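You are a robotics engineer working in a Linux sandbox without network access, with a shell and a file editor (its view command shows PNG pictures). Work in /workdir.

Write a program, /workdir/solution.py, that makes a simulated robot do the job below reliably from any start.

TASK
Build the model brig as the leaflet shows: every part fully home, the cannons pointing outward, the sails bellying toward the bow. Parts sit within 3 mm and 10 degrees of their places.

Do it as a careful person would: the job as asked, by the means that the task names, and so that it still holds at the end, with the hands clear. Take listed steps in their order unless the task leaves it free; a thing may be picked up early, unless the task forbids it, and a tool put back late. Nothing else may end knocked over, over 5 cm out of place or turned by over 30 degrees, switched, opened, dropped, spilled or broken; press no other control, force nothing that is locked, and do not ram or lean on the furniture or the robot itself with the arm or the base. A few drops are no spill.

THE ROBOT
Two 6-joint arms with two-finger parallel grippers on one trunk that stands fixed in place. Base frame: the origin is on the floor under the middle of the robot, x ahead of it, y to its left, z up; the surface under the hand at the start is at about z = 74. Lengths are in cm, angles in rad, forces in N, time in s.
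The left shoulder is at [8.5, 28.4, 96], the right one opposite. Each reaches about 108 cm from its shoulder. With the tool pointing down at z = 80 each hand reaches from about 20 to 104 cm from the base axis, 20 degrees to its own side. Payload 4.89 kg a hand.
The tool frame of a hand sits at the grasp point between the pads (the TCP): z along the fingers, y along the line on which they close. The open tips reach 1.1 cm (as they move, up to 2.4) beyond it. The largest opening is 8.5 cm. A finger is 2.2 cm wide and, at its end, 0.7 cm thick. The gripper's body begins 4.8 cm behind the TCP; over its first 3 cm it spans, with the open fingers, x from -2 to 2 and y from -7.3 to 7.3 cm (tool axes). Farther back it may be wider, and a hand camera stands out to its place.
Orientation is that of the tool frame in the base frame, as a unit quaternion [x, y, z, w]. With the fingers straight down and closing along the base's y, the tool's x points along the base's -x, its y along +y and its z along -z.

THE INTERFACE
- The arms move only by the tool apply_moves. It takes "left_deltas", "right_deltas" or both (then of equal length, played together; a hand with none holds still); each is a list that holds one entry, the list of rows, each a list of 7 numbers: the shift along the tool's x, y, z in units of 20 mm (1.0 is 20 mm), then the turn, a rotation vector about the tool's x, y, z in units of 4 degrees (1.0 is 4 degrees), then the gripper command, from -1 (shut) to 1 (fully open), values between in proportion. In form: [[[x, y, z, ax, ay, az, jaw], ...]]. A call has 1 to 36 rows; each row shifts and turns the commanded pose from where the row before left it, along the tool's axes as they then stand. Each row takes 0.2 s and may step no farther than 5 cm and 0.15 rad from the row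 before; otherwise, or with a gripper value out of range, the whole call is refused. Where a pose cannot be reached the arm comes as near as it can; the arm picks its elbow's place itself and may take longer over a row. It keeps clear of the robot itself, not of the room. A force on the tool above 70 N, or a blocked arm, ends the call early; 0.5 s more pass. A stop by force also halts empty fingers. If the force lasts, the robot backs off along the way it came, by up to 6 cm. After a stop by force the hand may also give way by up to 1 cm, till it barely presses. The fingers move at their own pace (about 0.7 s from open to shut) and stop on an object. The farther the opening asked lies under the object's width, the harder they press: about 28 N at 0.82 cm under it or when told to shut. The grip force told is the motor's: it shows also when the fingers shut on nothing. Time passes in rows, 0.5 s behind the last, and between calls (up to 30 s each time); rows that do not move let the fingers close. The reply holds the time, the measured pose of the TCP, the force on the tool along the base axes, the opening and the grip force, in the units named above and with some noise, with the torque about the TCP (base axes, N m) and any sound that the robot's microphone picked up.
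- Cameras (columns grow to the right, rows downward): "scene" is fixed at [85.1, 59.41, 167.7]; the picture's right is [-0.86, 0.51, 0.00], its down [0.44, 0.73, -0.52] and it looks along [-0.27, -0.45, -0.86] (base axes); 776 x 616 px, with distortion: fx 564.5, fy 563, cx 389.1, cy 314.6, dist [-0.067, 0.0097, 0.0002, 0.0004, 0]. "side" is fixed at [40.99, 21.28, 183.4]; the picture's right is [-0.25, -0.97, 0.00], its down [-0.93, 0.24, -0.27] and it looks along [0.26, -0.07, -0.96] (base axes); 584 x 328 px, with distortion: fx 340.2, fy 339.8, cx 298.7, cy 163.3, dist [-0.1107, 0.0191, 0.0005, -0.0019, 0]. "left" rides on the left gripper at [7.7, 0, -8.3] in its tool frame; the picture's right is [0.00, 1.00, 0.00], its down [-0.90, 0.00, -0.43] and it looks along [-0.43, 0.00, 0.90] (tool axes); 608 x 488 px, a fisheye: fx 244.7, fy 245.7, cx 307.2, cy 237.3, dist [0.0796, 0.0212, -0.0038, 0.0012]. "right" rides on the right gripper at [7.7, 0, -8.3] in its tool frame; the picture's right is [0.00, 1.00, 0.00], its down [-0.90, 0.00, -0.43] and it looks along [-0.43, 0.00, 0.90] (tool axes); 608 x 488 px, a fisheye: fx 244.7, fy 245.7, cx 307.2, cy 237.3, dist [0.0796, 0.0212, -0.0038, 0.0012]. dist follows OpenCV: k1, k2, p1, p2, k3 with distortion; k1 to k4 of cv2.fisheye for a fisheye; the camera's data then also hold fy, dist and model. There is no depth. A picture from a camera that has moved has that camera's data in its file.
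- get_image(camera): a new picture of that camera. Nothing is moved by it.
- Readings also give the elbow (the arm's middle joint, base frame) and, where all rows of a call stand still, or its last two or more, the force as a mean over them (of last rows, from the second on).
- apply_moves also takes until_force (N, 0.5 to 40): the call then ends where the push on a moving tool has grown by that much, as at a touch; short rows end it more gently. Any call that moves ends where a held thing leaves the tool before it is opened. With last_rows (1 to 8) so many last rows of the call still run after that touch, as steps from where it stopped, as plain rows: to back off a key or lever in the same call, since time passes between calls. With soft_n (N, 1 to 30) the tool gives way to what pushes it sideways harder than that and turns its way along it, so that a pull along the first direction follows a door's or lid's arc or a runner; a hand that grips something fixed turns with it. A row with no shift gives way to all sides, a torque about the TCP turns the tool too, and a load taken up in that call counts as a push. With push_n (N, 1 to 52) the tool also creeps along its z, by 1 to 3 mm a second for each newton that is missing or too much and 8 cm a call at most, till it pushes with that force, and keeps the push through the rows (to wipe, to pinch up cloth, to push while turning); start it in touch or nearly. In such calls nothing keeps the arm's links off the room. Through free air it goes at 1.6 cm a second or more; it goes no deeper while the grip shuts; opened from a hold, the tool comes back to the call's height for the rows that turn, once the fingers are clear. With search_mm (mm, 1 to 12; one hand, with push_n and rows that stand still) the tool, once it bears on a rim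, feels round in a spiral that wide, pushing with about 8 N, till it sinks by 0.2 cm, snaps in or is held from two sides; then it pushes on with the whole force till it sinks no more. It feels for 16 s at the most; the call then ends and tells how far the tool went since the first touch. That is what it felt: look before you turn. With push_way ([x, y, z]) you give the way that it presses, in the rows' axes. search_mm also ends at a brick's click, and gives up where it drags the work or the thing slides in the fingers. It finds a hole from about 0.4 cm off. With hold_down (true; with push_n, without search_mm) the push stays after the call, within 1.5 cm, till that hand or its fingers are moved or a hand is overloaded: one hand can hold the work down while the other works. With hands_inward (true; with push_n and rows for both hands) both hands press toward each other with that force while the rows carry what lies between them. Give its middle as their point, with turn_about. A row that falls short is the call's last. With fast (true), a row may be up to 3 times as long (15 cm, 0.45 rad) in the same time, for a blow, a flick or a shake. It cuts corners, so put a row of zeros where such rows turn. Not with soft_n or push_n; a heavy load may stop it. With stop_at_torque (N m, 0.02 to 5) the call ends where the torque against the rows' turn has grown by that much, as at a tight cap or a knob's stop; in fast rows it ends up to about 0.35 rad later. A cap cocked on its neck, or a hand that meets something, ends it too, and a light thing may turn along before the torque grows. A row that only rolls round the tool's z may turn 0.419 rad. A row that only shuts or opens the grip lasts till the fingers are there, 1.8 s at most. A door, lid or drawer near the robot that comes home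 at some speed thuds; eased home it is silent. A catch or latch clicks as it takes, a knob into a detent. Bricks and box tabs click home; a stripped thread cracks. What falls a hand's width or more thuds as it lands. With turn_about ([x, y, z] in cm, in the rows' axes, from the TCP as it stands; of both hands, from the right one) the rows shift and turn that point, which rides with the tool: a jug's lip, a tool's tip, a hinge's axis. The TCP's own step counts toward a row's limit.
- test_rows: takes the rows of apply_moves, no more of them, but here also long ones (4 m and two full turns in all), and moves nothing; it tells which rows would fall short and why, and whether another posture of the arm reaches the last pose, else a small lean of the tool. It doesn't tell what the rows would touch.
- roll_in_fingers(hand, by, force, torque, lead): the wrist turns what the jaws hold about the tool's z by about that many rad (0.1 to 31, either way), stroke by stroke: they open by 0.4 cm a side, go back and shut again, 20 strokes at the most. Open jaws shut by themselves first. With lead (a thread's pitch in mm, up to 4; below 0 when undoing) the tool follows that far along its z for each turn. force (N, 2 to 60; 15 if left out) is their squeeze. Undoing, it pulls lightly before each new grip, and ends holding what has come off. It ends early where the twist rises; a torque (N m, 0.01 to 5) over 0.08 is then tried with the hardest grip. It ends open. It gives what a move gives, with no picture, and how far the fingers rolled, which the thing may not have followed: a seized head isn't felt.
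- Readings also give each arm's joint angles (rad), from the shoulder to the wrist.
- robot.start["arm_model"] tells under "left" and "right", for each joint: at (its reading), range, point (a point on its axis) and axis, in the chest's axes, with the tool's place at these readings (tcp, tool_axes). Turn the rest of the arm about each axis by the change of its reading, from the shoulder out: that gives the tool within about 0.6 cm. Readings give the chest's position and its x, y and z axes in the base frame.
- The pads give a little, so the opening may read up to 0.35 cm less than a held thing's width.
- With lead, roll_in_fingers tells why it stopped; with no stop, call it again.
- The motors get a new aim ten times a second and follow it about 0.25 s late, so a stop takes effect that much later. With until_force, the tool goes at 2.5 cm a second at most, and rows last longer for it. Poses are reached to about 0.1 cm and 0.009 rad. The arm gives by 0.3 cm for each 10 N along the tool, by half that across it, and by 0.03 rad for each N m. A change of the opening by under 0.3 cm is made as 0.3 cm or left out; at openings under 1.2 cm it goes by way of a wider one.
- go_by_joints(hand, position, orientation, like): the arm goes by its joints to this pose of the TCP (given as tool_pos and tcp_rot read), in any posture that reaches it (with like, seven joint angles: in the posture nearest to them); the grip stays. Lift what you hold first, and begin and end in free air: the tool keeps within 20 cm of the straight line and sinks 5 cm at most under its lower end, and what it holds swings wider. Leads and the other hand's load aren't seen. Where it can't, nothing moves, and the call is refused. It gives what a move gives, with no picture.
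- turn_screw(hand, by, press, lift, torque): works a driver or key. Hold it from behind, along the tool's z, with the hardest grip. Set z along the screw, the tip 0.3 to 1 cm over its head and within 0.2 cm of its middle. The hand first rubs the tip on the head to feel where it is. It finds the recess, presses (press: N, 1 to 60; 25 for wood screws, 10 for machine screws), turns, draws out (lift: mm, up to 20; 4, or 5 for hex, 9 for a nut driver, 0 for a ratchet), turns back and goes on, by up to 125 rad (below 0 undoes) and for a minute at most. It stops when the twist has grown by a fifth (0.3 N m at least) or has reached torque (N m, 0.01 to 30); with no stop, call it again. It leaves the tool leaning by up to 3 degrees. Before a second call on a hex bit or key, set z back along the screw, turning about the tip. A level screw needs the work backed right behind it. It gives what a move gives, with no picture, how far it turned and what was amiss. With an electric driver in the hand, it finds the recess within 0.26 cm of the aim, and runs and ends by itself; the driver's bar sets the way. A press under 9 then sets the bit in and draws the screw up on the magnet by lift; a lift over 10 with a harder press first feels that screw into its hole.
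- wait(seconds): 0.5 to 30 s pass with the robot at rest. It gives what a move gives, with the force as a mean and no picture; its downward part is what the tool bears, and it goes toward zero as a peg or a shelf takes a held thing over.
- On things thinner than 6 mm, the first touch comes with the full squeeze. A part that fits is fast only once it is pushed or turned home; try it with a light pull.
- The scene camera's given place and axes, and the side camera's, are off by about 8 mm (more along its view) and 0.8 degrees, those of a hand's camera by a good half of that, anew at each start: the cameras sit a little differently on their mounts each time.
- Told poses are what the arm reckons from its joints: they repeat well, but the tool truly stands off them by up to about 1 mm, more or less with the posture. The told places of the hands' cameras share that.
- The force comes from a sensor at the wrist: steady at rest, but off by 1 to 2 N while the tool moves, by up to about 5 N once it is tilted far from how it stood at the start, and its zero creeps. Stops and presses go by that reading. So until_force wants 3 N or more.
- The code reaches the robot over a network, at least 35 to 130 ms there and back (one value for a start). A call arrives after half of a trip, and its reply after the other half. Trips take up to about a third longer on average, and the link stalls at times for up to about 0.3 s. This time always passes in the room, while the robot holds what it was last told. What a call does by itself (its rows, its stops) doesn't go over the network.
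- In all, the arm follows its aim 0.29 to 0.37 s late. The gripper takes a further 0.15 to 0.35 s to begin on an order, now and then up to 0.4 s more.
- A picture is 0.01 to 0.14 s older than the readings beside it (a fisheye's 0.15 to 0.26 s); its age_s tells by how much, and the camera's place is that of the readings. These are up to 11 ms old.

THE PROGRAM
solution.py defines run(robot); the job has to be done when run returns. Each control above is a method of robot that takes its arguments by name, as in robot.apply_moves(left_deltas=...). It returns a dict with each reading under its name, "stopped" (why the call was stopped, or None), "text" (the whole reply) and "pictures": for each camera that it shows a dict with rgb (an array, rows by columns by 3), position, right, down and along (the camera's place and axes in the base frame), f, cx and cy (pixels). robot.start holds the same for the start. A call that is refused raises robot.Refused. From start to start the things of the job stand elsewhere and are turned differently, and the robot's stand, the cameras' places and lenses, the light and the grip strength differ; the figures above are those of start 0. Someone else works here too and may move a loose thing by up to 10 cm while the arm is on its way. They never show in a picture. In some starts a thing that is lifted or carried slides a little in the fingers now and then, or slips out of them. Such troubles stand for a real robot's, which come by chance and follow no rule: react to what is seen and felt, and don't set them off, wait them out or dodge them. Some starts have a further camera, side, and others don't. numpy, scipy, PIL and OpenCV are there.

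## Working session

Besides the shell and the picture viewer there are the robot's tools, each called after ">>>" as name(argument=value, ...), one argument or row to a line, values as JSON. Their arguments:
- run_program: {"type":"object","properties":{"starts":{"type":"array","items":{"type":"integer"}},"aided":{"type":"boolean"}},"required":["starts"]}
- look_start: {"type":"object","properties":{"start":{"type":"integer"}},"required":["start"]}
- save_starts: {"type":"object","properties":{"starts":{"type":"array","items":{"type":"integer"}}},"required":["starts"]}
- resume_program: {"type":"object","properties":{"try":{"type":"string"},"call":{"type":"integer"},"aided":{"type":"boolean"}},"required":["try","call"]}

Start 0 reads:
clock: 0.0
left_tool_pos: [50.15, 36.45, 105.86]
left_tcp_rot: [0.0, 1.0, 0.0, 0.0]
left_contact_force: [0.0, 0.0, 0.0]
left_wrist_torque: [0.0, 0.0, 0.0]
left_grip_width: 8.53
left_grip_force: 0.0
left_joint angles: [-0.182, -0.14, 0.0, 1.916, 1.777, 1.571, -0.182]
left_elbow: [0.27, 40.21, 138.09]
right_tool_pos: [55.39, -8.7, 108.27]
right_tcp_rot: [0.0, 1.0, 0.0, 0.0]
right_contact_force: [0.0, 0.0, 0.0]
right_wrist_torque: [0.0, 0.0, 0.0]
right_grip_width: 8.53
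right_grip_force: 0.0
right_joint angles: [0.367, 0.218, 0.0, 1.482, 1.7, 1.571, 0.367]
right_elbow: [14.3, -38.09, 137.5]
chest position: [0.01, 0.0, 96.01]
chest axes: [[1.0, 0.0, 0.0], [0.0, 1.0, 0.0], [0.0, 0.0, 1.0]]
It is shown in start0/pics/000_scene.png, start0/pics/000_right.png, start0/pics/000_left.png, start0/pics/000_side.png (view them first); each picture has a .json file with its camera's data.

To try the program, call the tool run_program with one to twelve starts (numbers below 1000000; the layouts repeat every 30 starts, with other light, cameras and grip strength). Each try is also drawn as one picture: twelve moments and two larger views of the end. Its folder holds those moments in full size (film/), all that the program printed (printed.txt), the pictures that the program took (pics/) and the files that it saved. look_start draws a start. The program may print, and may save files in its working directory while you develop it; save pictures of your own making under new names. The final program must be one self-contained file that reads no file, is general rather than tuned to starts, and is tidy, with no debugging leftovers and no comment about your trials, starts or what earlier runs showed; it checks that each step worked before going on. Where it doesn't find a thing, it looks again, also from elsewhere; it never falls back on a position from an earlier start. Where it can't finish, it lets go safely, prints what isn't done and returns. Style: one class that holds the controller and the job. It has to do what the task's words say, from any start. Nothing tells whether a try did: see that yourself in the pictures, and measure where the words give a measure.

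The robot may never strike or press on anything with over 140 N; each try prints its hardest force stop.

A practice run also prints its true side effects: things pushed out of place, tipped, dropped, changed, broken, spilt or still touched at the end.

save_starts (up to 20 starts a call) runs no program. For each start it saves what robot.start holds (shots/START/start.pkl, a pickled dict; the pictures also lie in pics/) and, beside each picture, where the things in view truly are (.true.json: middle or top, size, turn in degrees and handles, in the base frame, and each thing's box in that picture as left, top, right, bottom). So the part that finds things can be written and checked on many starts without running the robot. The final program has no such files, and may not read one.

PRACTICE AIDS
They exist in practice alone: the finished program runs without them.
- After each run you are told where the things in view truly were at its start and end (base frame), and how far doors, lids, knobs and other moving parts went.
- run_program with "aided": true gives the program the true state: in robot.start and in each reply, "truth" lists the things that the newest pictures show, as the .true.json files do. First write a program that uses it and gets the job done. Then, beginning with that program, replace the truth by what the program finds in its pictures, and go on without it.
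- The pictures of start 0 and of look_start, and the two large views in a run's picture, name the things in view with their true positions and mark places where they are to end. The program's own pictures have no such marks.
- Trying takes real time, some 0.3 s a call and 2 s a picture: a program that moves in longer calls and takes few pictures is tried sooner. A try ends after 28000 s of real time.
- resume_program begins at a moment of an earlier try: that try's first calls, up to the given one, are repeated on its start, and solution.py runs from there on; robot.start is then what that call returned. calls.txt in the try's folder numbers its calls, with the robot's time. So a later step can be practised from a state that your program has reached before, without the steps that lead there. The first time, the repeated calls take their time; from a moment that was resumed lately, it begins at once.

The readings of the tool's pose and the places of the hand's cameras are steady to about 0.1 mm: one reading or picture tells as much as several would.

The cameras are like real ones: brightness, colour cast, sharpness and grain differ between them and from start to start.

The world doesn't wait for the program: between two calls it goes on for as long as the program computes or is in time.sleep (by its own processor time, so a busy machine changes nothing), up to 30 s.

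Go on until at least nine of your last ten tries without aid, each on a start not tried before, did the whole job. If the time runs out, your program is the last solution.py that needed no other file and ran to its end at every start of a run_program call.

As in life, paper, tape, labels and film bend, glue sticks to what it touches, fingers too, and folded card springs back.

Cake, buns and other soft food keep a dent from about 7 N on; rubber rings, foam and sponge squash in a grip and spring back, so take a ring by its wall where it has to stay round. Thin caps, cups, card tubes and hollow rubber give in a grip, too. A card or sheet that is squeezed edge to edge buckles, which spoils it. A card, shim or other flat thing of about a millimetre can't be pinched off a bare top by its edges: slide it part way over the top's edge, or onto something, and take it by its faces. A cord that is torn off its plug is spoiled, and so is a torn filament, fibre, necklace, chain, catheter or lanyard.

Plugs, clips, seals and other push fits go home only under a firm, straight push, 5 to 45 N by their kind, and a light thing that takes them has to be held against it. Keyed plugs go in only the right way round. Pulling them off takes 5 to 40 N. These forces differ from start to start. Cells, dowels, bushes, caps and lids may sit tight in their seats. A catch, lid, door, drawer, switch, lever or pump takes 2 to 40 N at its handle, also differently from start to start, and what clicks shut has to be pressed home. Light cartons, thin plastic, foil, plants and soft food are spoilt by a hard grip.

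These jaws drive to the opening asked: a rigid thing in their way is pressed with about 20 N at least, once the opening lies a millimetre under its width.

```bash
cd /workdir; ls -laR . | head -60; for f in start0/pics/*.json; do echo $f; cat $f; echo; done; nproc; free -g; python3 -V
```

```text
.:
total 16
drwxr-xr-x  4 agent agent 4096 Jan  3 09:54 .
drwxr-xr-x 22 root  root  4096 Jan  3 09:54 ..
drwxr-xr-x  2 agent agent 4096 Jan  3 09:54 pics
drwxr-xr-x  3 agent agent 4096 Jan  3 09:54 start0

./pics:
total 8
drwxr-xr-x 2 agent agent 4096 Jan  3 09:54 .
drwxr-xr-x 4 agent agent 4096 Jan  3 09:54 ..

./start0:
total 12
drwxr-xr-x 3 agent agent 4096 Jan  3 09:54 .
drwxr-xr-x 4 agent agent 4096 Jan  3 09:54 ..
drwxr-xr-x 2 agent agent 4096 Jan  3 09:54 pics

./start0/pics:
total 1944
drwxr-xr-x 2 agent agent   4096 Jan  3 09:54 .
drwxr-xr-x 3 agent agent   4096 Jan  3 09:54 ..
-rw-r--r-- 1 agent agent    270 Jan  1  1970 000_left.json
-rw-r--r-- 1 agent agent 470812 Jan  1  1970 000_left.png
-rw-r--r-- 1 agent agent    265 Jan  1  1970 000_right.json
-rw-r--r-- 1 agent agent 442067 Jan  1  1970 000_right.png
-rw-r--r-- 1 agent agent    271 Jan  1  1970 000_scene.json
-rw-r--r-- 1 agent agent 715183 Jan  1  1970 000_scene.png
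-rw-r--r-- 1 agent agent    273 Jan  1  1970 000_side.json
-rw-r--r-- 1 agent agent 334813 Jan  1  1970 000_side.png
start0/pics/000_left.json
{"position": [42.55, 36.55, 114.17], "right": [0.0003, 1.0, -0.0007], "down": [0.9025, 0.0001, 0.4308], "along": [0.4308, -0.0008, -0.9025], "f": 244.7, "cx": 307.2, "cy": 237.3, "fy": 245.7, "dist": [0.0796, 0.0212, -0.0038, 0.0012], "model": "fisheye", "age_s": 0.236}
start0/pics/000_right.json
{"position": [47.66, -8.55, 116.51], "right": [-0.0001, 1.0, 0.0001], "down": [0.9018, -0.0, 0.432], "along": [0.432, 0.0001, -0.9018], "f": 244.7, "cx": 307.2, "cy": 237.3, "fy": 245.7, "dist": [0.0796, 0.0212, -0.0038, 0.0012], "model": "fisheye", "age_s": 0.227}
start0/pics/000_scene.json
{"position": [85.1, 59.41, 167.7], "right": [-0.8592, 0.5117, 0.0], "down": [0.4376, 0.7347, -0.5185], "along": [-0.2653, -0.4454, -0.8551], "f": 564.5, "cx": 389.1, "cy": 314.6, "fy": 563.0, "dist": [-0.067, 0.0097, 0.0002, 0.0004, 0], "model": "radial", "age_s": 0.069}
start0/pics/000_side.json
{"position": [40.99, 21.28, 183.4], "right": [-0.2472, -0.969, 0.0], "down": [-0.9341, 0.2383, -0.2659], "along": [0.2577, -0.0657, -0.964], "f": 340.2, "cx": 298.7, "cy": 163.3, "fy": 339.8, "dist": [-0.1107, 0.0191, 0.0005, -0.0019, 0], "model": "radial", "age_s": 0.091}
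2
               total        used        free      shared  buff/cache   available
Mem:               3           0           3           0           0           3
Swap:              0           0           0
Python 3.13.15
```

View /workdir/start0/pics/000_scene.png

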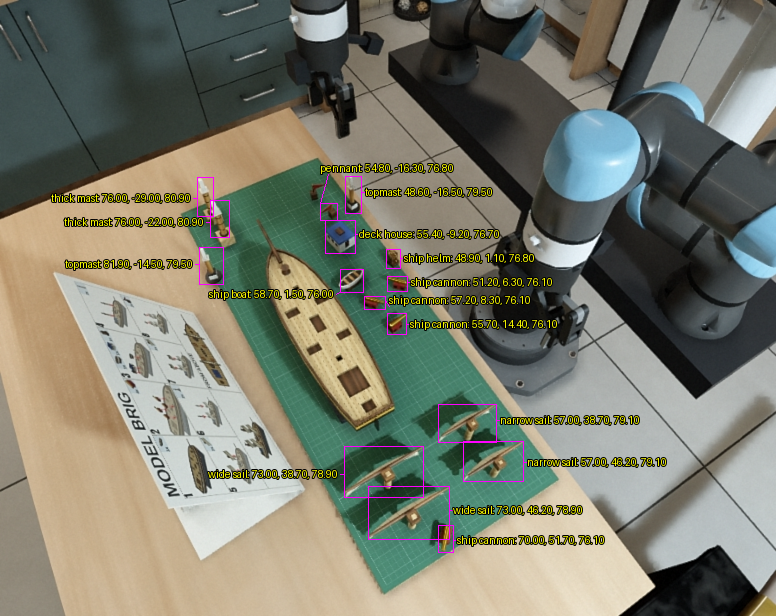

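View /workdir/start0/pics/000_right.png

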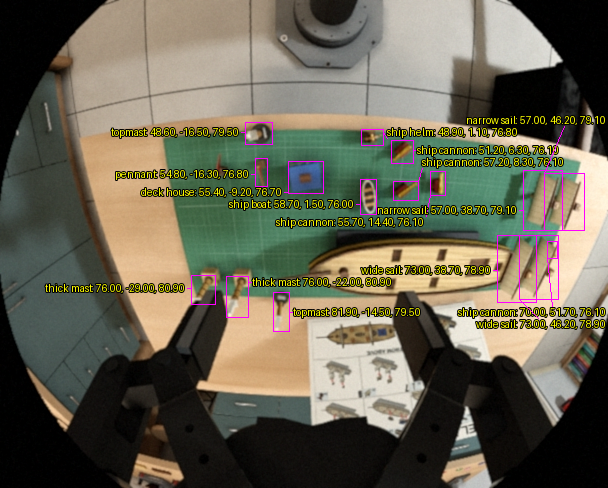

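View /workdir/start0/pics/000_left.png

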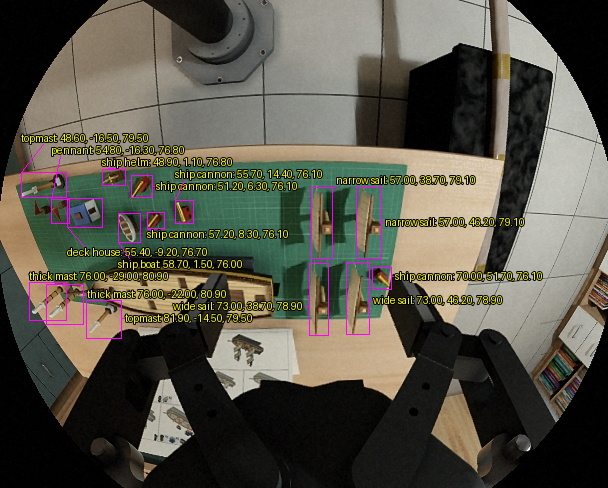

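View /workdir/start0/pics/000_side.png

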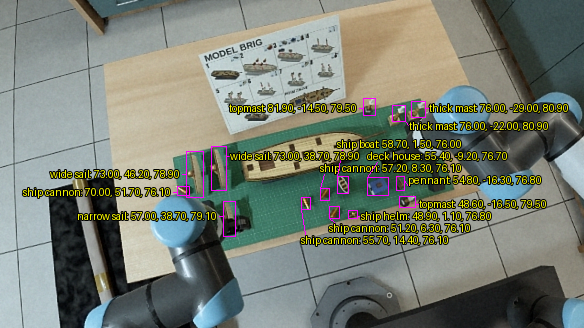

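>>> save_starts(
  starts=[0,1,2,3,4,5,6,7,8,9,10,11,12,13,14,15,16,17,18,19],
)

```text
shots/0: start.pkl, pics/000_scene.true.json, pics/000_right.true.json, pics/000_left.true.json, pics/000_side.true.json
shots/1: start.pkl, pics/000_scene.true.json, pics/000_right.true.json, pics/000_left.true.json, pics/000_side.true.json
shots/2: start.pkl, pics/000_scene.true.json, pics/000_right.true.json, pics/000_left.true.json, pics/000_side.true.json
shots/3: start.pkl, pics/000_scene.true.json, pics/000_right.true.json, pics/000_left.true.json, pics/000_side.true.json
shots/4: start.pkl, pics/000_scene.true.json, pics/000_right.true.json, pics/000_left.true.json, pics/000_side.true.json
shots/5: start.pkl, pics/000_scene.true.json, pics/000_right.true.json, pics/000_left.true.json, pics/000_side.true.json
shots/6: start.pkl, pics/000_scene.true.json, pics/000_right.true.json, pics/000_left.true.json, pics/000_side.true.json
shots/7: start.pkl, pics/000_scene.true.json, pics/000_right.true.json, pics/000_left.true.json, pics/000_side.true.json
shots/8: start.pkl, pics/000_scene.true.json, pics/000_right.true.json, pics/000_left.true.json, pics/000_side.true.json
shots/9: start.pkl, pics/000_scene.true.json, pics/000_right.true.json, pics/000_left.true.json, pics/000_side.true.json
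shots/10: start.pkl, pics/000_scene.true.json, pics/000_right.true.json, pics/000_left.true.json, pics/000_side.true.json
shots/11: start.pkl, pics/000_scene.true.json, pics/000_right.true.json, pics/000_left.true.json, pics/000_side.true.json
shots/12: start.pkl, pics/000_scene.true.json, pics/000_right.true.json, pics/000_left.true.json, pics/000_side.true.json
shots/13: start.pkl, pics/000_scene.true.json, pics/000_right.true.json, pics/000_left.true.json, pics/000_side.true.json
shots/14: start.pkl, pics/000_scene.true.json, pics/000_right.true.json, pics/000_left.true.json, pics/000_side.true.json
shots/15: start.pkl, pics/000_scene.true.json, pics/000_right.true.json, pics/000_left.true.json, pics/000_side.true.json
shots/16: start.pkl, pics/000_scene.true.json, pics/000_right.true.json, pics/000_left.true.json, pics/000_side.true.json
shots/17: start.pkl, pics/000_scene.true.json, pics/000_right.true.json, pics/000_left.true.json, pics/000_side.true.json
shots/18: start.pkl, pics/000_scene.true.json, pics/000_right.true.json, pics/000_left.true.json, pics/000_side.true.json
shots/19: start.pkl, pics/000_scene.true.json, pics/000_right.true.json, pics/000_left.true.json, pics/000_side.true.json
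```

>>> look_start(
  start=1,
)

```text
clock: 0.0
left_tool_pos: [50.87, 23.55, 109.92]
left_tcp_rot: [0.0, 1.0, 0.0, 0.0]
left_contact_force: [0.0, 0.0, 0.0]
left_wrist_torque: [0.0, 0.0, 0.0]
left_grip_width: 8.53
left_grip_force: 0.1
left_joint angles: [0.11, -0.054, 0.0, 1.735, 1.681, 1.571, 0.11]
left_elbow: [3.61, 41.6, 138.39]
right_tool_pos: [61.76, -18.01, 104.12]
right_tcp_rot: [0.0, 1.0, -0.001, -0.001]
right_contact_force: [0.0, 0.0, 0.0]
right_wrist_torque: [0.0, 0.0, 0.0]
right_grip_width: 8.53
right_grip_force: 0.1
right_joint angles: [0.185, 0.262, 0.0, 1.532, 1.792, 1.573, 0.183]
right_elbow: [16.69, -39.28, 136.98]
chest position: [0.01, 0.0, 96.0]
chest axes: [[1.0, 0.0, 0.0], [0.0, 1.0, 0.0], [0.0, 0.0, 1.0]]
pictures: runs/002_start1/pics/000_scene.png, runs/002_start1/pics/000_right.png, runs/002_start1/pics/000_left.png, runs/002_start1/pics/000_side.png
```

>>> save_starts(
  starts=[20,21,22,23,24,25,26,27,28,29,30,31,32,33,34,35,36,37,38,39],
)

```text
shots/20: start.pkl, pics/000_scene.true.json, pics/000_right.true.json, pics/000_left.true.json, pics/000_side.true.json
shots/21: start.pkl, pics/000_scene.true.json, pics/000_right.true.json, pics/000_left.true.json, pics/000_side.true.json
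shots/22: start.pkl, pics/000_scene.true.json, pics/000_right.true.json, pics/000_left.true.json, pics/000_side.true.json
shots/23: start.pkl, pics/000_scene.true.json, pics/000_right.true.json, pics/000_left.true.json, pics/000_side.true.json
shots/24: start.pkl, pics/000_scene.true.json, pics/000_right.true.json, pics/000_left.true.json, pics/000_side.true.json
shots/25: start.pkl, pics/000_scene.true.json, pics/000_right.true.json, pics/000_left.true.json, pics/000_side.true.json
shots/26: start.pkl, pics/000_scene.true.json, pics/000_right.true.json, pics/000_left.true.json, pics/000_side.true.json
shots/27: start.pkl, pics/000_scene.true.json, pics/000_right.true.json, pics/000_left.true.json, pics/000_side.true.json
shots/28: start.pkl, pics/000_scene.true.json, pics/000_right.true.json, pics/000_left.true.json, pics/000_side.true.json
shots/29: start.pkl, pics/000_scene.true.json, pics/000_right.true.json, pics/000_left.true.json, pics/000_side.true.json
shots/30: start.pkl, pics/000_scene.true.json, pics/000_right.true.json, pics/000_left.true.json, pics/000_side.true.json
shots/31: start.pkl, pics/000_scene.true.json, pics/000_right.true.json, pics/000_left.true.json, pics/000_side.true.json
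shots/32: start.pkl, pics/000_scene.true.json, pics/000_right.true.json, pics/000_left.true.json, pics/000_side.true.json
shots/33: start.pkl, pics/000_scene.true.json, pics/000_right.true.json, pics/000_left.true.json, pics/000_side.true.json
shots/34: start.pkl, pics/000_scene.true.json, pics/000_right.true.json, pics/000_left.true.json, pics/000_side.true.json
shots/35: start.pkl, pics/000_scene.true.json, pics/000_right.true.json, pics/000_left.true.json, pics/000_side.true.json
shots/36: start.pkl, pics/000_scene.true.json, pics/000_right.true.json, pics/000_left.true.json, pics/000_side.true.json
shots/37: start.pkl, pics/000_scene.true.json, pics/000_right.true.json, pics/000_left.true.json, pics/000_side.true.json
shots/38: start.pkl, pics/000_scene.true.json, pics/000_right.true.json, pics/000_left.true.json, pics/000_side.true.json
shots/39: start.pkl, pics/000_scene.true.json, pics/000_right.true.json, pics/000_left.true.json, pics/000_side.true.json
```

```bash
cd /workdir; ls shots/0 shots/0/pics; cat shots/0/pics/000_scene.true.json; echo; cat shots/0/pics/000_right.true.json; python3 -c "
import pickle
d=pickle.load(open('shots/0/start.pkl','rb'))
for k,v in d.items():
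    if k=='pictures':
        for c,p in v.items(): print(c,{a:(b.shape if hasattr(b,'shape') else b) for a,b in p.items()})
    else: print(k,v)
"; pip list 2>/dev/null
```

```text
shots/0:
pics
start.pkl

shots/0/pics:
000_left.json
000_left.png
000_left.true.json
000_right.json
000_right.png
000_right.true.json
000_scene.json
000_scene.png
000_scene.true.json
000_side.json
000_side.png
000_side.true.json
{"time_s": 0.0, "things": [{"name": "ship cannon", "centre": [70.0, 51.7, 76.1], "size": [1.6, 4.2, 2.5], "yaw": 135.0, "tilt": 0, "foot_top_z": [74.8, 77.3], "box": [438, 525, 453, 552]}, {"name": "ship cannon", "centre": [51.2, 6.3, 76.1], "size": [1.6, 4.2, 2.5], "yaw": 43.0, "tilt": 0, "foot_top_z": [74.8, 77.3], "box": [387, 276, 407, 291]}, {"name": "ship cannon", "centre": [57.2, 8.3, 76.1], "size": [1.6, 4.2, 2.5], "yaw": -139.0, "tilt": 0, "foot_top_z": [74.8, 77.3], "box": [364, 296, 385, 309]}, {"name": "ship cannon", "centre": [55.7, 14.4, 76.1], "size": [1.6, 4.2, 2.5], "yaw": -81.0, "tilt": 0, "foot_top_z": [74.8, 77.3], "box": [387, 313, 406, 334]}, {"name": "deck house", "centre": [55.4, -9.2, 76.7], "size": [5.0, 4.2, 3.8], "yaw": 99.0, "tilt": 0, "foot_top_z": [74.8, 78.6], "box": [325, 220, 355, 253]}, {"name": "ship boat", "centre": [58.7, 1.5, 76.0], "size": [5.9, 2.2, 2.4], "yaw": 12.0, "tilt": 0, "foot_top_z": [74.8, 77.2], "box": [340, 269, 363, 292]}, {"name": "ship helm", "centre": [48.9, 1.1, 76.8], "size": [1.8, 2.8, 4.1], "yaw": 16.0, "tilt": 0, "foot_top_z": [74.8, 78.9], "box": [386, 249, 400, 268]}, {"name": "thick mast", "centre": [76.0, -22.0, 80.9], "size": [1.9, 1.9, 12.2], "yaw": -90.0, "tilt": 0, "foot_top_z": [74.8, 87.0], "box": [210, 200, 229, 237]}, {"name": "wide sail", "centre": [73.0, 46.2, 78.9], "size": [3.4, 14.5, 5.6],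 "yaw": -90.0, "tilt": 2, "foot_top_z": [76.0, 81.7], "box": [368, 486, 449, 539]}, {"name": "topmast", "centre": [81.9, -14.5, 79.5], "size": [3.4, 3.4, 9.5], "yaw": 167.0, "tilt": 0, "foot_top_z": [74.8, 84.3], "box": [199, 247, 223, 284]}, {"name": "narrow sail", "centre": [57.0, 46.2, 79.1], "size": [3.2, 11.0, 5.2], "yaw": -90.0, "tilt": 2, "foot_top_z": [76.4, 81.8], "box": [463, 441, 523, 481]}, {"name": "pennant", "centre": [54.8, -16.3, 76.8], "size": [4.0, 1.4, 4.0], "yaw": 10.0, "tilt": 0, "foot_top_z": [74.8, 78.8], "box": [320, 203, 337, 220]}, {"name": "thick mast", "centre": [76.0, -29.0, 80.9], "size": [1.9, 1.9, 12.2], "yaw": -90.0, "tilt": 0, "foot_top_z": [74.8, 87.0], "box": [197, 177, 213, 216]}, {"name": "wide sail", "centre": [73.0, 38.7, 78.9], "size": [3.4, 14.5, 5.6], "yaw": -90.0, "tilt": 2, "foot_top_z": [76.0, 81.8], "box": [344, 446, 423, 497]}, {"name": "topmast", "centre": [48.6, -16.5, 79.5], "size": [3.4, 3.4, 9.5], "yaw": 10.0, "tilt": 0, "foot_top_z": [74.8, 84.3], "box": [345, 176, 361, 213]}, {"name": "narrow sail", "centre": [57.0, 38.7, 79.1], "size": [3.2, 11.0, 5.2], "yaw": -90.0, "tilt": 2, "foot_top_z": [76.4, 81.8], "box": [438, 404, 496, 442]}]}
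{"time_s": 0.0, "things": [{"name": "ship cannon", "centre": [70.0, 51.7, 76.1], "size": [1.6, 4.2, 2.5], "yaw": 135.0, "tilt": 0, "foot_top_z": [74.8, 77.3], "box": [547, 241, 557, 258]}, {"name": "ship cannon", "centre": [51.2, 6.3, 76.1], "size": [1.6, 4.2, 2.5], "yaw": 43.0, "tilt": 0, "foot_top_z": [74.8, 77.3], "box": [391, 140, 413, 163]}, {"name": "ship cannon", "centre": [57.2, 8.3, 76.1], "size": [1.6, 4.2, 2.5], "yaw": -139.0, "tilt": 0, "foot_top_z": [74.8, 77.3], "box": [393, 181, 418, 200]}, {"name": "ship cannon", "centre": [55.7, 14.4, 76.1], "size": [1.6, 4.2, 2.5], "yaw": -81.0, "tilt": 0, "foot_top_z": [74.8, 77.3], "box": [430, 171, 445, 195]}, {"name": "deck house", "centre": [55.4, -9.2, 76.7], "size": [5.0, 4.2, 3.8], "yaw": 99.0, "tilt": 0, "foot_top_z": [74.8, 78.6], "box": [288, 161, 323, 193]}, {"name": "ship boat", "centre": [58.7, 1.5, 76.0], "size": [5.9, 2.2, 2.4], "yaw": 12.0, "tilt": 0, "foot_top_z": [74.8, 77.2], "box": [360, 179, 376, 214]}, {"name": "ship helm", "centre": [48.9, 1.1, 76.8], "size": [1.8, 2.8, 4.1], "yaw": 16.0, "tilt": 0, "foot_top_z": [74.8, 78.9], "box": [361, 129, 383, 145]}, {"name": "thick mast", "centre": [76.0, -22.0, 80.9], "size": [1.9, 1.9, 12.2], "yaw": -90.0, "tilt": 0, "foot_top_z": [74.8, 87.0], "box": [226, 276, 248, 317]}, {"name": "wide sail", "centre": [73.0, 46.2, 78.9], "size": [3.4, 14.5, 5.6], "yaw": -90.0, "tilt": 2, "foot_top_z": [76.0, 81.7], "box": [519, 235, 558, 299]}, {"name": "topmast", "centre": [81.9, -14.5, 79.5], "size": [3.4, 3.4, 9.5], "yaw": 167.0, "tilt": 0, "foot_top_z": [74.8, 84.3], "box": [273, 292, 289, 331]}, {"name": "narrow sail", "centre": [57.0, 46.2, 79.1], "size": [3.2, 11.0, 5.2], "yaw": -90.0, "tilt": 2, "foot_top_z": [76.4, 81.8], "box": [544, 173, 584, 230]}, {"name":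 "pennant", "centre": [54.8, -16.3, 76.8], "size": [4.0, 1.4, 4.0], "yaw": 10.0, "tilt": 0, "foot_top_z": [74.8, 78.8], "box": [255, 158, 267, 186]}, {"name": "thick mast", "centre": [76.0, -29.0, 80.9], "size": [1.9, 1.9, 12.2], "yaw": -90.0, "tilt": 0, "foot_top_z": [74.8, 87.0], "box": [191, 275, 215, 304]}, {"name": "wide sail", "centre": [73.0, 38.7, 78.9], "size": [3.4, 14.5, 5.6], "yaw": -90.0, "tilt": 2, "foot_top_z": [76.0, 81.8], "box": [497, 235, 536, 302]}, {"name": "topmast", "centre": [48.6, -16.5, 79.5], "size": [3.4, 3.4, 9.5], "yaw": 10.0, "tilt": 0, "foot_top_z": [74.8, 84.3], "box": [245, 122, 272, 144]}, {"name": "narrow sail", "centre": [57.0, 38.7, 79.1], "size": [3.2, 11.0, 5.2], "yaw": -90.0, "tilt": 2, "foot_top_z": [76.4, 81.8], "box": [523, 170, 562, 230]}]}stopped None
text clock: 0.0
left_tool_pos: [50.15, 36.45, 105.86]
left_tcp_rot: [0.0, 1.0, 0.0, 0.0]
left_contact_force: [0.0, 0.0, 0.0]
left_wrist_torque: [0.0, 0.0, 0.0]
left_grip_width: 8.53
left_grip_force: 0.0
left_joint angles: [-0.182, -0.14, 0.0, 1.916, 1.777, 1.571, -0.182]
left_elbow: [0.27, 40.21, 138.09]
right_tool_pos: [55.39, -8.7, 108.27]
right_tcp_rot: [0.0, 1.0, 0.0, 0.0]
right_contact_force: [0.0, 0.0, 0.0]
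right_wrist_torque: [0.0, 0.0, 0.0]
right_grip_width: 8.53
right_grip_force: 0.0
right_joint angles: [0.367, 0.218, 0.0, 1.482, 1.7, 1.571, 0.367]
right_elbow: [14.3, -38.09, 137.5]
chest position: [0.01, 0.0, 96.01]
chest axes: [[1.0, 0.0, 0.0], [0.0, 1.0, 0.0], [0.0, 0.0, 1.0]]
clock 0.0
left_tool_pos [50.15, 36.45, 105.86]
left_tcp_rot [0.0, 1.0, 0.0, 0.0]
left_contact_force [0.0, 0.0, 0.0]
left_wrist_torque [0.0, 0.0, 0.0]
left_grip_width 8.53
left_grip_force 0.0
left_joint angles [-0.182, -0.14, 0.0, 1.916, 1.777, 1.571, -0.182]
left_elbow [0.27, 40.21, 138.09]
right_tool_pos [55.39, -8.7, 108.27]
right_tcp_rot [0.0, 1.0, 0.0, 0.0]
right_contact_force [0.0, 0.0, 0.0]
right_wrist_torque [0.0, 0.0, 0.0]
right_grip_width 8.53
right_grip_force 0.0
right_joint angles [0.367, 0.218, 0.0, 1.482, 1.7, 1.571, 0.367]
right_elbow [14.3, -38.09, 137.5]
chest position [0.01, 0.0, 96.01]
chest axes [[1.0, 0.0, 0.0], [0.0, 1.0, 0.0], [0.0, 0.0, 1.0]]
scene {'position': (3,), 'right': (3,), 'down': (3,), 'along': (3,), 'f': 564.5, 'cx': 389.1, 'cy': 314.6, 'fy': 563.0, 'dist': (5,), 'model': 'radial', 'age_s': 0.069, 'rgb': (616, 776, 3)}
right {'position': (3,), 'right': (3,), 'down': (3,), 'along': (3,), 'f': 244.7, 'cx': 307.2, 'cy': 237.3, 'fy': 245.7, 'dist': (4,), 'model': 'fisheye', 'age_s': 0.227, 'rgb': (488, 608, 3)}
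left {'position': (3,), 'right': (3,), 'down': (3,), 'along': (3,), 'f': 244.7, 'cx': 307.2, 'cy': 237.3, 'fy': 245.7, 'dist': (4,), 'model': 'fisheye', 'age_s': 0.236, 'rgb': (488, 608, 3)}
side {'position': (3,), 'right': (3,), 'down': (3,), 'along': (3,), 'f': 340.2, 'cx': 298.7, 'cy': 163.3, 'fy': 339.8, 'dist': (5,), 'model': 'radial', 'age_s': 0.091, 'rgb': (328, 584, 3)}
arm_model {'left': {'at': [-0.18099, -0.13945, 0.0, 1.91637, 1.77622, 1.57062, -0.18151], 'range': [[-2.96706, 2.96706], [-1.65806, 1.95477], [0.0, 0.0], [0.03491, 2.86234], [-1.15192, 4.76475], [-2.96706, 2.96706], [-3.05433, 3.05433]], 'point': [[6.0, 42.0, 0.0], [8.48, 28.43, 0.0], [8.48, 28.43, 0.0], [0.32, 40.25, 42.09], [38.06, 47.15, 34.06], [40.35, 34.66, 34.06], [50.18, 36.46, 24.05]], 'axis': [[0.0, 0.0, -1.0], [-0.18, 0.9837, 0.0], [0.0, 0.0, 0.0], [-0.18, 0.9837, 0.0], [0.18, -0.9837, 0.0], [0.9837, 0.18, -0.0008], [0.0007, 0.0003, 1.0]], 'slides': [False, False, False, False, False, False, False], 'tcp': [50.17, 36.45, 9.85], 'tool_axes': [[-1.0, 0.0005, 0.0007], [0.0005, 1.0, -0.0003], [-0.0007, -0.0003, -1.0]]}, 'right': {'at': [0.36652, 0.21747, 0.0, 1.48196, 1.70013, 1.5708, 0.36669], 'range': [[-2.96706, 2.96706], [-1.65806, 1.95477], [0.0, 0.0], [0.03491, 2.86234], [-1.15192, 4.76475], [-2.96706, 2.96706], [-3.05433, 3.05433]], 'point': [[6.0, -42.0, 0.0], [1.05, -29.12, 0.0], [1.05, -29.12, 0.0], [14.31, -38.06, 41.5], [50.6, -24.13, 36.47], [46.05, -12.27, 36.47], [55.39, -8.68, 26.48]], 'axis': [[0.0, 0.0, 1.0], [-0.3584, 0.9336, 0.0], [0.0, 0.0, 0.0], [-0.3584, 0.9336, 0.0], [0.3584, -0.9336, 0.0], [-0.9336, -0.3584, -0.0006], [0.0006, 0.0002, -1.0]], 'slides': [False, False, False, False, False, False, False], 'tcp': [55.4, -8.68, 12.27], 'tool_axes': [[-1.0, 0.0002, -0.0006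], [0.0002, 1.0, 0.0002], [0.0006, 0.0002, -1.0]]}}
```

View /workdir/runs/002_start1/pics/000_scene.png

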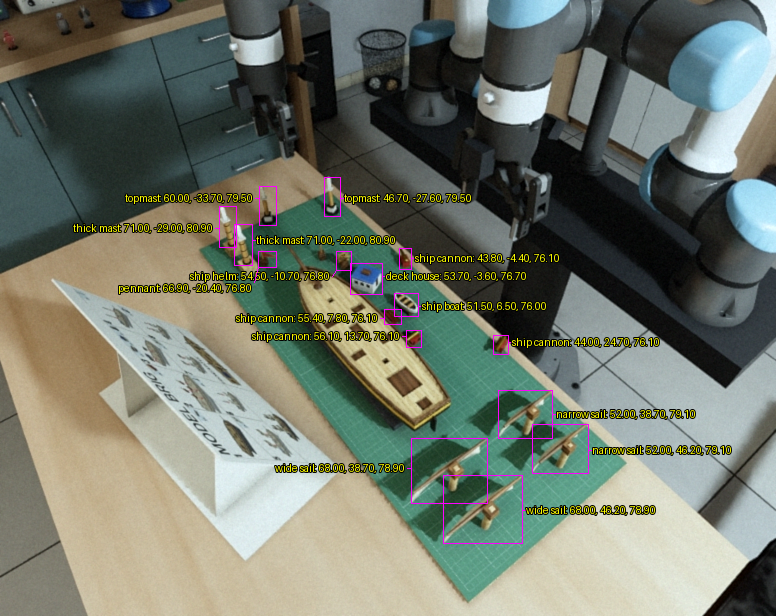

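```bash
cd /workdir; mkdir -p v; cat > mont.py <<'E'
import cv2, numpy as np, sys
def mont(files, out, cols, scale=1.0, crop=None, labels=None):
    ims=[]
    for i,f in enumerate(files):
        im=cv2.imread(f) if isinstance(f,str) else f
        if crop: im=im[crop[1]:crop[3],crop[0]:crop[2]]
        if scale!=1: im=cv2.resize(im,None,fx=scale,fy=scale,interpolation=cv2.INTER_CUBIC if scale>1 else cv2.INTER_AREA)
        im=im.copy()
        if labels: cv2.putText(im,str(labels[i]),(4,16),0,0.5,(0,255,255),1)
        ims.append(im)
    h=max(i.shape[0] for i in ims); w=max(i.shape[1] for i in ims)
    rows=(len(ims)+cols-1)//cols
    M=np.zeros((rows*h,cols*w,3),np.uint8)
    for k,im in enumerate(ims):
        M[k//cols*h:k//cols*h+im.shape[0],k%cols*w:k%cols*w+im.shape[1]]=im
    cv2.imwrite(out,M)
E
python3 -c "
from mont import *
mont([f'shots/{i}/pics/000_scene.png' for i in range(2,14)],'v/m1.png',4,0.6,labels=list(range(2,14)))
"
python3 - <<'E'
import json,glob,collections
for s in range(30):
    T={}
    for c in ['scene','left','right','side']:
        try: d=json.load(open(f'/workdir/shots/{s}/pics/000_{c}.true.json'))
        except: continue
        for t in d['things']:
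            T[(t['name'],tuple(t['centre']))]=t
    print(s,len(T),' '.join(f"{k[0].split()[-1][:4]}({k[1][0]:.0f},{k[1][1]:.0f},{t['yaw']:.0f})" for k,t in sorted(T.items())))
E
```

```text
0 16 hous(55,-9,99) sail(57,39,-90) sail(57,46,-90) penn(55,-16,10) boat(59,2,12) cann(51,6,43) cann(56,14,-81) cann(57,8,-139) cann(70,52,135) helm(49,1,16) mast(76,-29,-90) mast(76,-22,-90) topm(49,-16,10) topm(82,-14,167) sail(73,39,-90) sail(73,46,-90)
1 16 hous(54,-4,-61) sail(52,39,-90) sail(52,46,-90) penn(67,-20,126) boat(52,6,-84) cann(44,-4,-17) cann(44,25,111) cann(55,8,-178) cann(56,14,97) helm(54,-11,-110) mast(71,-29,-90) mast(71,-22,-90) topm(47,-28,122) topm(60,-34,150) sail(68,39,-90) sail(68,46,-90)
2 16 hous(50,-25,-126) sail(57,24,-90) sail(57,31,-90) penn(53,-45,-177) boat(57,-11,87) cann(49,19,118) cann(56,6,118) cann(58,1,-144) cann(64,36,-153) helm(54,-17,130) mast(76,-44,-90) mast(76,-37,-90) topm(80,-31,75) topm(81,-45,157) sail(73,24,-90) sail(73,31,-90)
3 16 hous(59,3,-114) sail(67,39,-90) sail(67,46,-90) penn(67,-32,-89) boat(71,6,-72) cann(57,26,89) cann(61,11,-80) cann(66,20,-88) cann(72,13,-2) helm(70,-7,-98) mast(86,-29,-90) mast(86,-22,-90) topm(61,-23,127) topm(74,-33,-80) sail(83,39,-90) sail(83,46,-90)
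4 16 hous(52,-7,14) sail(57,34,-90) sail(57,41,-90) penn(52,-36,108) boat(55,0,-160) cann(47,32,180) cann(49,12,-102) cann(56,15,-88) cann(60,12,82) helm(57,-12,-93) mast(76,-34,-90) mast(76,-27,-90) topm(64,-32,-19) topm(90,-28,-93) sail(73,34,-90) sail(73,41,-90)
5 16 hous(46,-25,-11) sail(52,24,-90) sail(52,31,-90) penn(50,-34,-166) boat(52,-11,177) cann(42,10,-169) cann(45,3,-29) cann(51,5,-88) cann(56,2,-6) helm(51,-53,-103) mast(71,-44,-90) mast(71,-37,-90) topm(48,-47,-143) topm(59,-43,-144) sail(68,24,-90) sail(68,31,-90)
6 16 hous(54,-20,116) sail(62,24,-90) sail(62,31,-90) penn(77,-34,-85) boat(66,4,-75) cann(60,12,-20) cann(60,-21,122) cann(61,-1,-81) cann(66,-6,-132) helm(66,-21,126) mast(81,-44,-90) mast(81,-37,-90) topm(69,-42,-137) topm(86,-45,3) sail(78,24,-90) sail(78,31,-90)
7 16 hous(53,-10,-140) sail(57,34,-90) sail(57,41,-90) penn(71,-38,9) boat(62,3,-96) cann(49,28,39) cann(52,17,-88) cann(55,2,-29) cann(61,15,-180) helm(51,-3,91) mast(76,-34,-90) mast(76,-27,-90) topm(50,-29,-18) topm(55,-36,-4) sail(73,34,-90) sail(73,41,-90)
8 16 hous(55,-2,42) sail(57,39,-90) sail(57,46,-90) penn(63,-20,127) boat(56,10,-166) cann(50,21,-71) cann(50,32,-113) cann(56,14,-81) cann(60,21,-57) helm(52,-14,-118) mast(76,-29,-90) mast(76,-22,-90) topm(53,-24,-153) topm(59,-31,110) sail(73,39,-90) sail(73,46,-90)
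9 16 hous(59,-10,82) sail(67,29,-90) sail(67,36,-90) penn(74,-43,-171) boat(66,-4,-84) cann(58,22,-72) cann(68,-12,-23) cann(71,3,36) cann(72,9,-173) helm(68,13,-2) mast(86,-39,-90) mast(86,-32,-90) topm(89,-44,-25) topm(90,-34,-179) sail(83,29,-90) sail(83,36,-90)
10 16 hous(40,-1,30) sail(47,39,-90) sail(47,46,-90) penn(72,-19,48) boat(49,2,84) cann(38,24,-43) cann(44,54,136) cann(46,20,-88) cann(51,8,43) helm(38,-7,117) mast(66,-29,-90) mast(66,-22,-90) topm(44,-27,-125) topm(61,-24,108) sail(63,39,-90) sail(63,46,-90)
11 16 hous(47,0,-32) sail(52,39,-90) sail(52,46,-90) penn(46,-20,24) boat(54,7,15) cann(46,8,-112) cann(54,20,-121) cann(55,30,-135) cann(56,12,-97) helm(45,-7,64) mast(71,-29,-90) mast(71,-22,-90) topm(55,-16,-141) topm(64,-31,-55) sail(68,39,-90) sail(68,46,-90)
12 16 hous(50,12,80) sail(57,34,-90) sail(57,41,-90) penn(50,-22,-146) boat(57,-0,165) cann(56,-10,-14) cann(58,5,-87) cann(59,12,90) cann(84,35,49) helm(49,4,113) mast(76,-34,-90) mast(76,-27,-90) topm(63,-24,173) topm(68,-30,-10) sail(73,34,-90) sail(73,41,-90)
13 16 hous(59,-10,-7) sail(62,34,-90) sail(62,41,-90) penn(76,-33,-180) boat(64,-2,-4) cann(54,14,173) cann(59,29,91) cann(61,9,-81) cann(67,9,-8) helm(73,-39,154) mast(81,-34,-90) mast(81,-27,-90) topm(65,-35,123) topm(68,-28,-5) sail(78,34,-90) sail(78,41,-90)
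14 16 hous(60,-1,151) sail(57,39,-90) sail(57,46,-90) penn(85,-22,66) boat(59,8,-56) cann(47,14,9) cann(56,14,-81) cann(59,19,-42) cann(60,28,27) helm(48,-4,107) mast(76,-29,-90) mast(76,-22,-90) topm(50,-21,61) topm(70,-26,52) sail(73,39,-90) sail(73,46,-90)
15 16 hous(57,-19,-142) sail(62,29,-90) sail(62,36,-90) penn(75,-44,-4) boat(61,-5,-128) cann(60,0,90) cann(61,4,-81) cann(66,6,44) cann(70,46,-114) helm(55,-5,-106) mast(81,-39,-90) mast(81,-32,-90) topm(64,-28,-144) topm(68,-35,-114) sail(78,29,-90) sail(78,36,-90)
16 16 hous(61,-2,-105) sail(67,34,-90) sail(67,41,-90) penn(74,-26,4) boat(69,2,-90) cann(60,15,152) cann(62,25,-65) cann(66,15,-88) cann(69,9,-33) helm(69,-17,150) mast(86,-34,-90) mast(86,-27,-90) topm(65,-35,135) topm(92,-34,-94) sail(83,34,-90) sail(83,41,-90)
17 16 hous(60,-0,3) sail(57,44,-90) sail(57,51,-90) penn(61,-15,151) boat(56,8,-106) cann(46,7,-172) cann(51,29,65) cann(58,26,-87) cann(59,20,14) helm(54,1,66) mast(76,-24,-90) mast(76,-17,-90) topm(49,-17,-178) topm(55,-28,-78) sail(73,44,-90) sail(73,51,-90)
18 16 hous(50,-6,78) sail(57,29,-90) sail(57,36,-90) penn(59,-42,-36) boat(58,-2,-87) cann(49,8,-23) cann(56,4,-81) cann(59,14,-45) cann(61,7,90) helm(61,-11,138) mast(76,-39,-90) mast(76,-32,-90) topm(69,-30,-37) topm(69,-38,115) sail(73,29,-90) sail(73,36,-90)
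19 16 hous(48,-3,-153) sail(52,39,-90) sail(52,46,-90) penn(58,-23,117) boat(52,6,-84) cann(43,38,-162) cann(51,18,-76) cann(54,14,59) cann(54,-6,179) helm(45,-11,-135) mast(71,-29,-90) mast(71,-22,-90) topm(59,-32,57) topm(65,-19,163) sail(68,39,-90) sail(68,46,-90)
20 16 hous(45,9,69) sail(52,44,-90) sail(52,51,-90) penn(45,-23,180) boat(55,10,147) cann(44,44,-3) cann(51,18,-134) cann(52,57,45) cann(56,23,-93) helm(45,-6,-113) mast(71,-24,-90) mast(71,-17,-90) topm(66,-16,38) topm(84,-9,94) sail(68,44,-90) sail(68,51,-90)
21 16 hous(44,3,-67) sail(52,44,-90) sail(52,51,-90) penn(52,-12,-127) boat(52,12,-84) cann(44,27,-177) cann(51,25,-88) cann(51,21,60) cann(62,59,-3) helm(55,2,135) mast(71,-24,-90) mast(71,-17,-90) topm(45,-20,120) topm(54,-26,-62) sail(68,44,-90) sail(68,51,-90)
22 16 hous(60,-9,14) sail(67,34,-90) sail(67,41,-90) penn(73,-37,-92) boat(66,2,-84) cann(61,5,-139) cann(64,19,-52) cann(65,14,-15) cann(71,12,10) helm(66,-9,130) mast(86,-34,-90) mast(86,-27,-90) topm(59,-27,-83) topm(67,-33,-14) sail(83,34,-90) sail(83,41,-90)
23 16 hous(47,-18,-7) sail(52,24,-90) sail(52,31,-90) penn(49,-44,-47) boat(54,-8,89) cann(43,17,-52) cann(43,10,-64) cann(51,-1,-81) cann(51,4,120) helm(60,-53,135) mast(71,-44,-90) mast(71,-37,-90) topm(60,-45,14) topm(76,-32,-5) sail(68,24,-90) sail(68,31,-90)
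24 16 hous(44,-16,94) sail(52,34,-90) sail(52,41,-90) penn(49,-26,-17) boat(52,2,-84) cann(55,1,8) cann(56,-10,40) cann(56,14,-44) cann(76,50,-68) helm(50,-9,3) mast(71,-34,-90) mast(71,-27,-90) topm(45,-32,-128) topm(55,-22,139) sail(68,34,-90) sail(68,41,-90)
25 16 hous(48,-12,-101) sail(47,29,-90) sail(47,36,-90) penn(41,-35,-52) boat(47,11,99) cann(37,-9,0) cann(43,42,53) cann(46,3,164) cann(50,1,0) helm(42,-5,-136) mast(66,-39,-90) mast(66,-32,-90) topm(53,-30,-8) topm(60,-37,-81) sail(63,29,-90) sail(63,36,-90)
26 16 hous(52,-19,-57) sail(57,29,-90) sail(57,36,-90) penn(60,-31,-118) boat(56,-5,-103) cann(55,4,-4) cann(58,10,75) cann(58,20,15) cann(65,44,-48) helm(67,-44,92) mast(76,-39,-90) mast(76,-32,-90) topm(81,-30,117) topm(82,-36,-69) sail(73,29,-90) sail(73,36,-90)
27 16 hous(65,-2,-165) sail(62,44,-90) sail(62,51,-90) penn(55,-26,82) boat(65,25,114) cann(55,22,171) cann(62,18,-63) cann(66,39,124) cann(67,14,-6) helm(57,-4,-119) mast(81,-24,-90) mast(81,-17,-90) topm(55,-20,77) topm(63,-11,-94) sail(78,44,-90) sail(78,51,-90)
28 16 hous(63,-28,77) sail(62,24,-90) sail(62,31,-90) penn(68,-35,-41) boat(62,-8,-84) cann(52,-8,123) cann(61,5,-88) cann(64,36,13) cann(66,1,-84) helm(55,-18,11) mast(81,-44,-90) mast(81,-37,-90) topm(59,-48,-171) topm(86,-30,-18) sail(78,24,-90) sail(78,31,-90)
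29 16 hous(42,-6,109) sail(47,34,-90) sail(47,41,-90) penn(50,-36,-48) boat(46,2,-84) cann(38,15,-28) cann(43,21,-83) cann(45,12,-68) cann(51,1,155) helm(50,-13,-60) mast(66,-34,-90) mast(66,-27,-90) topm(42,-24,125) topm(57,-30,39) sail(63,34,-90) sail(63,41,-90)
```

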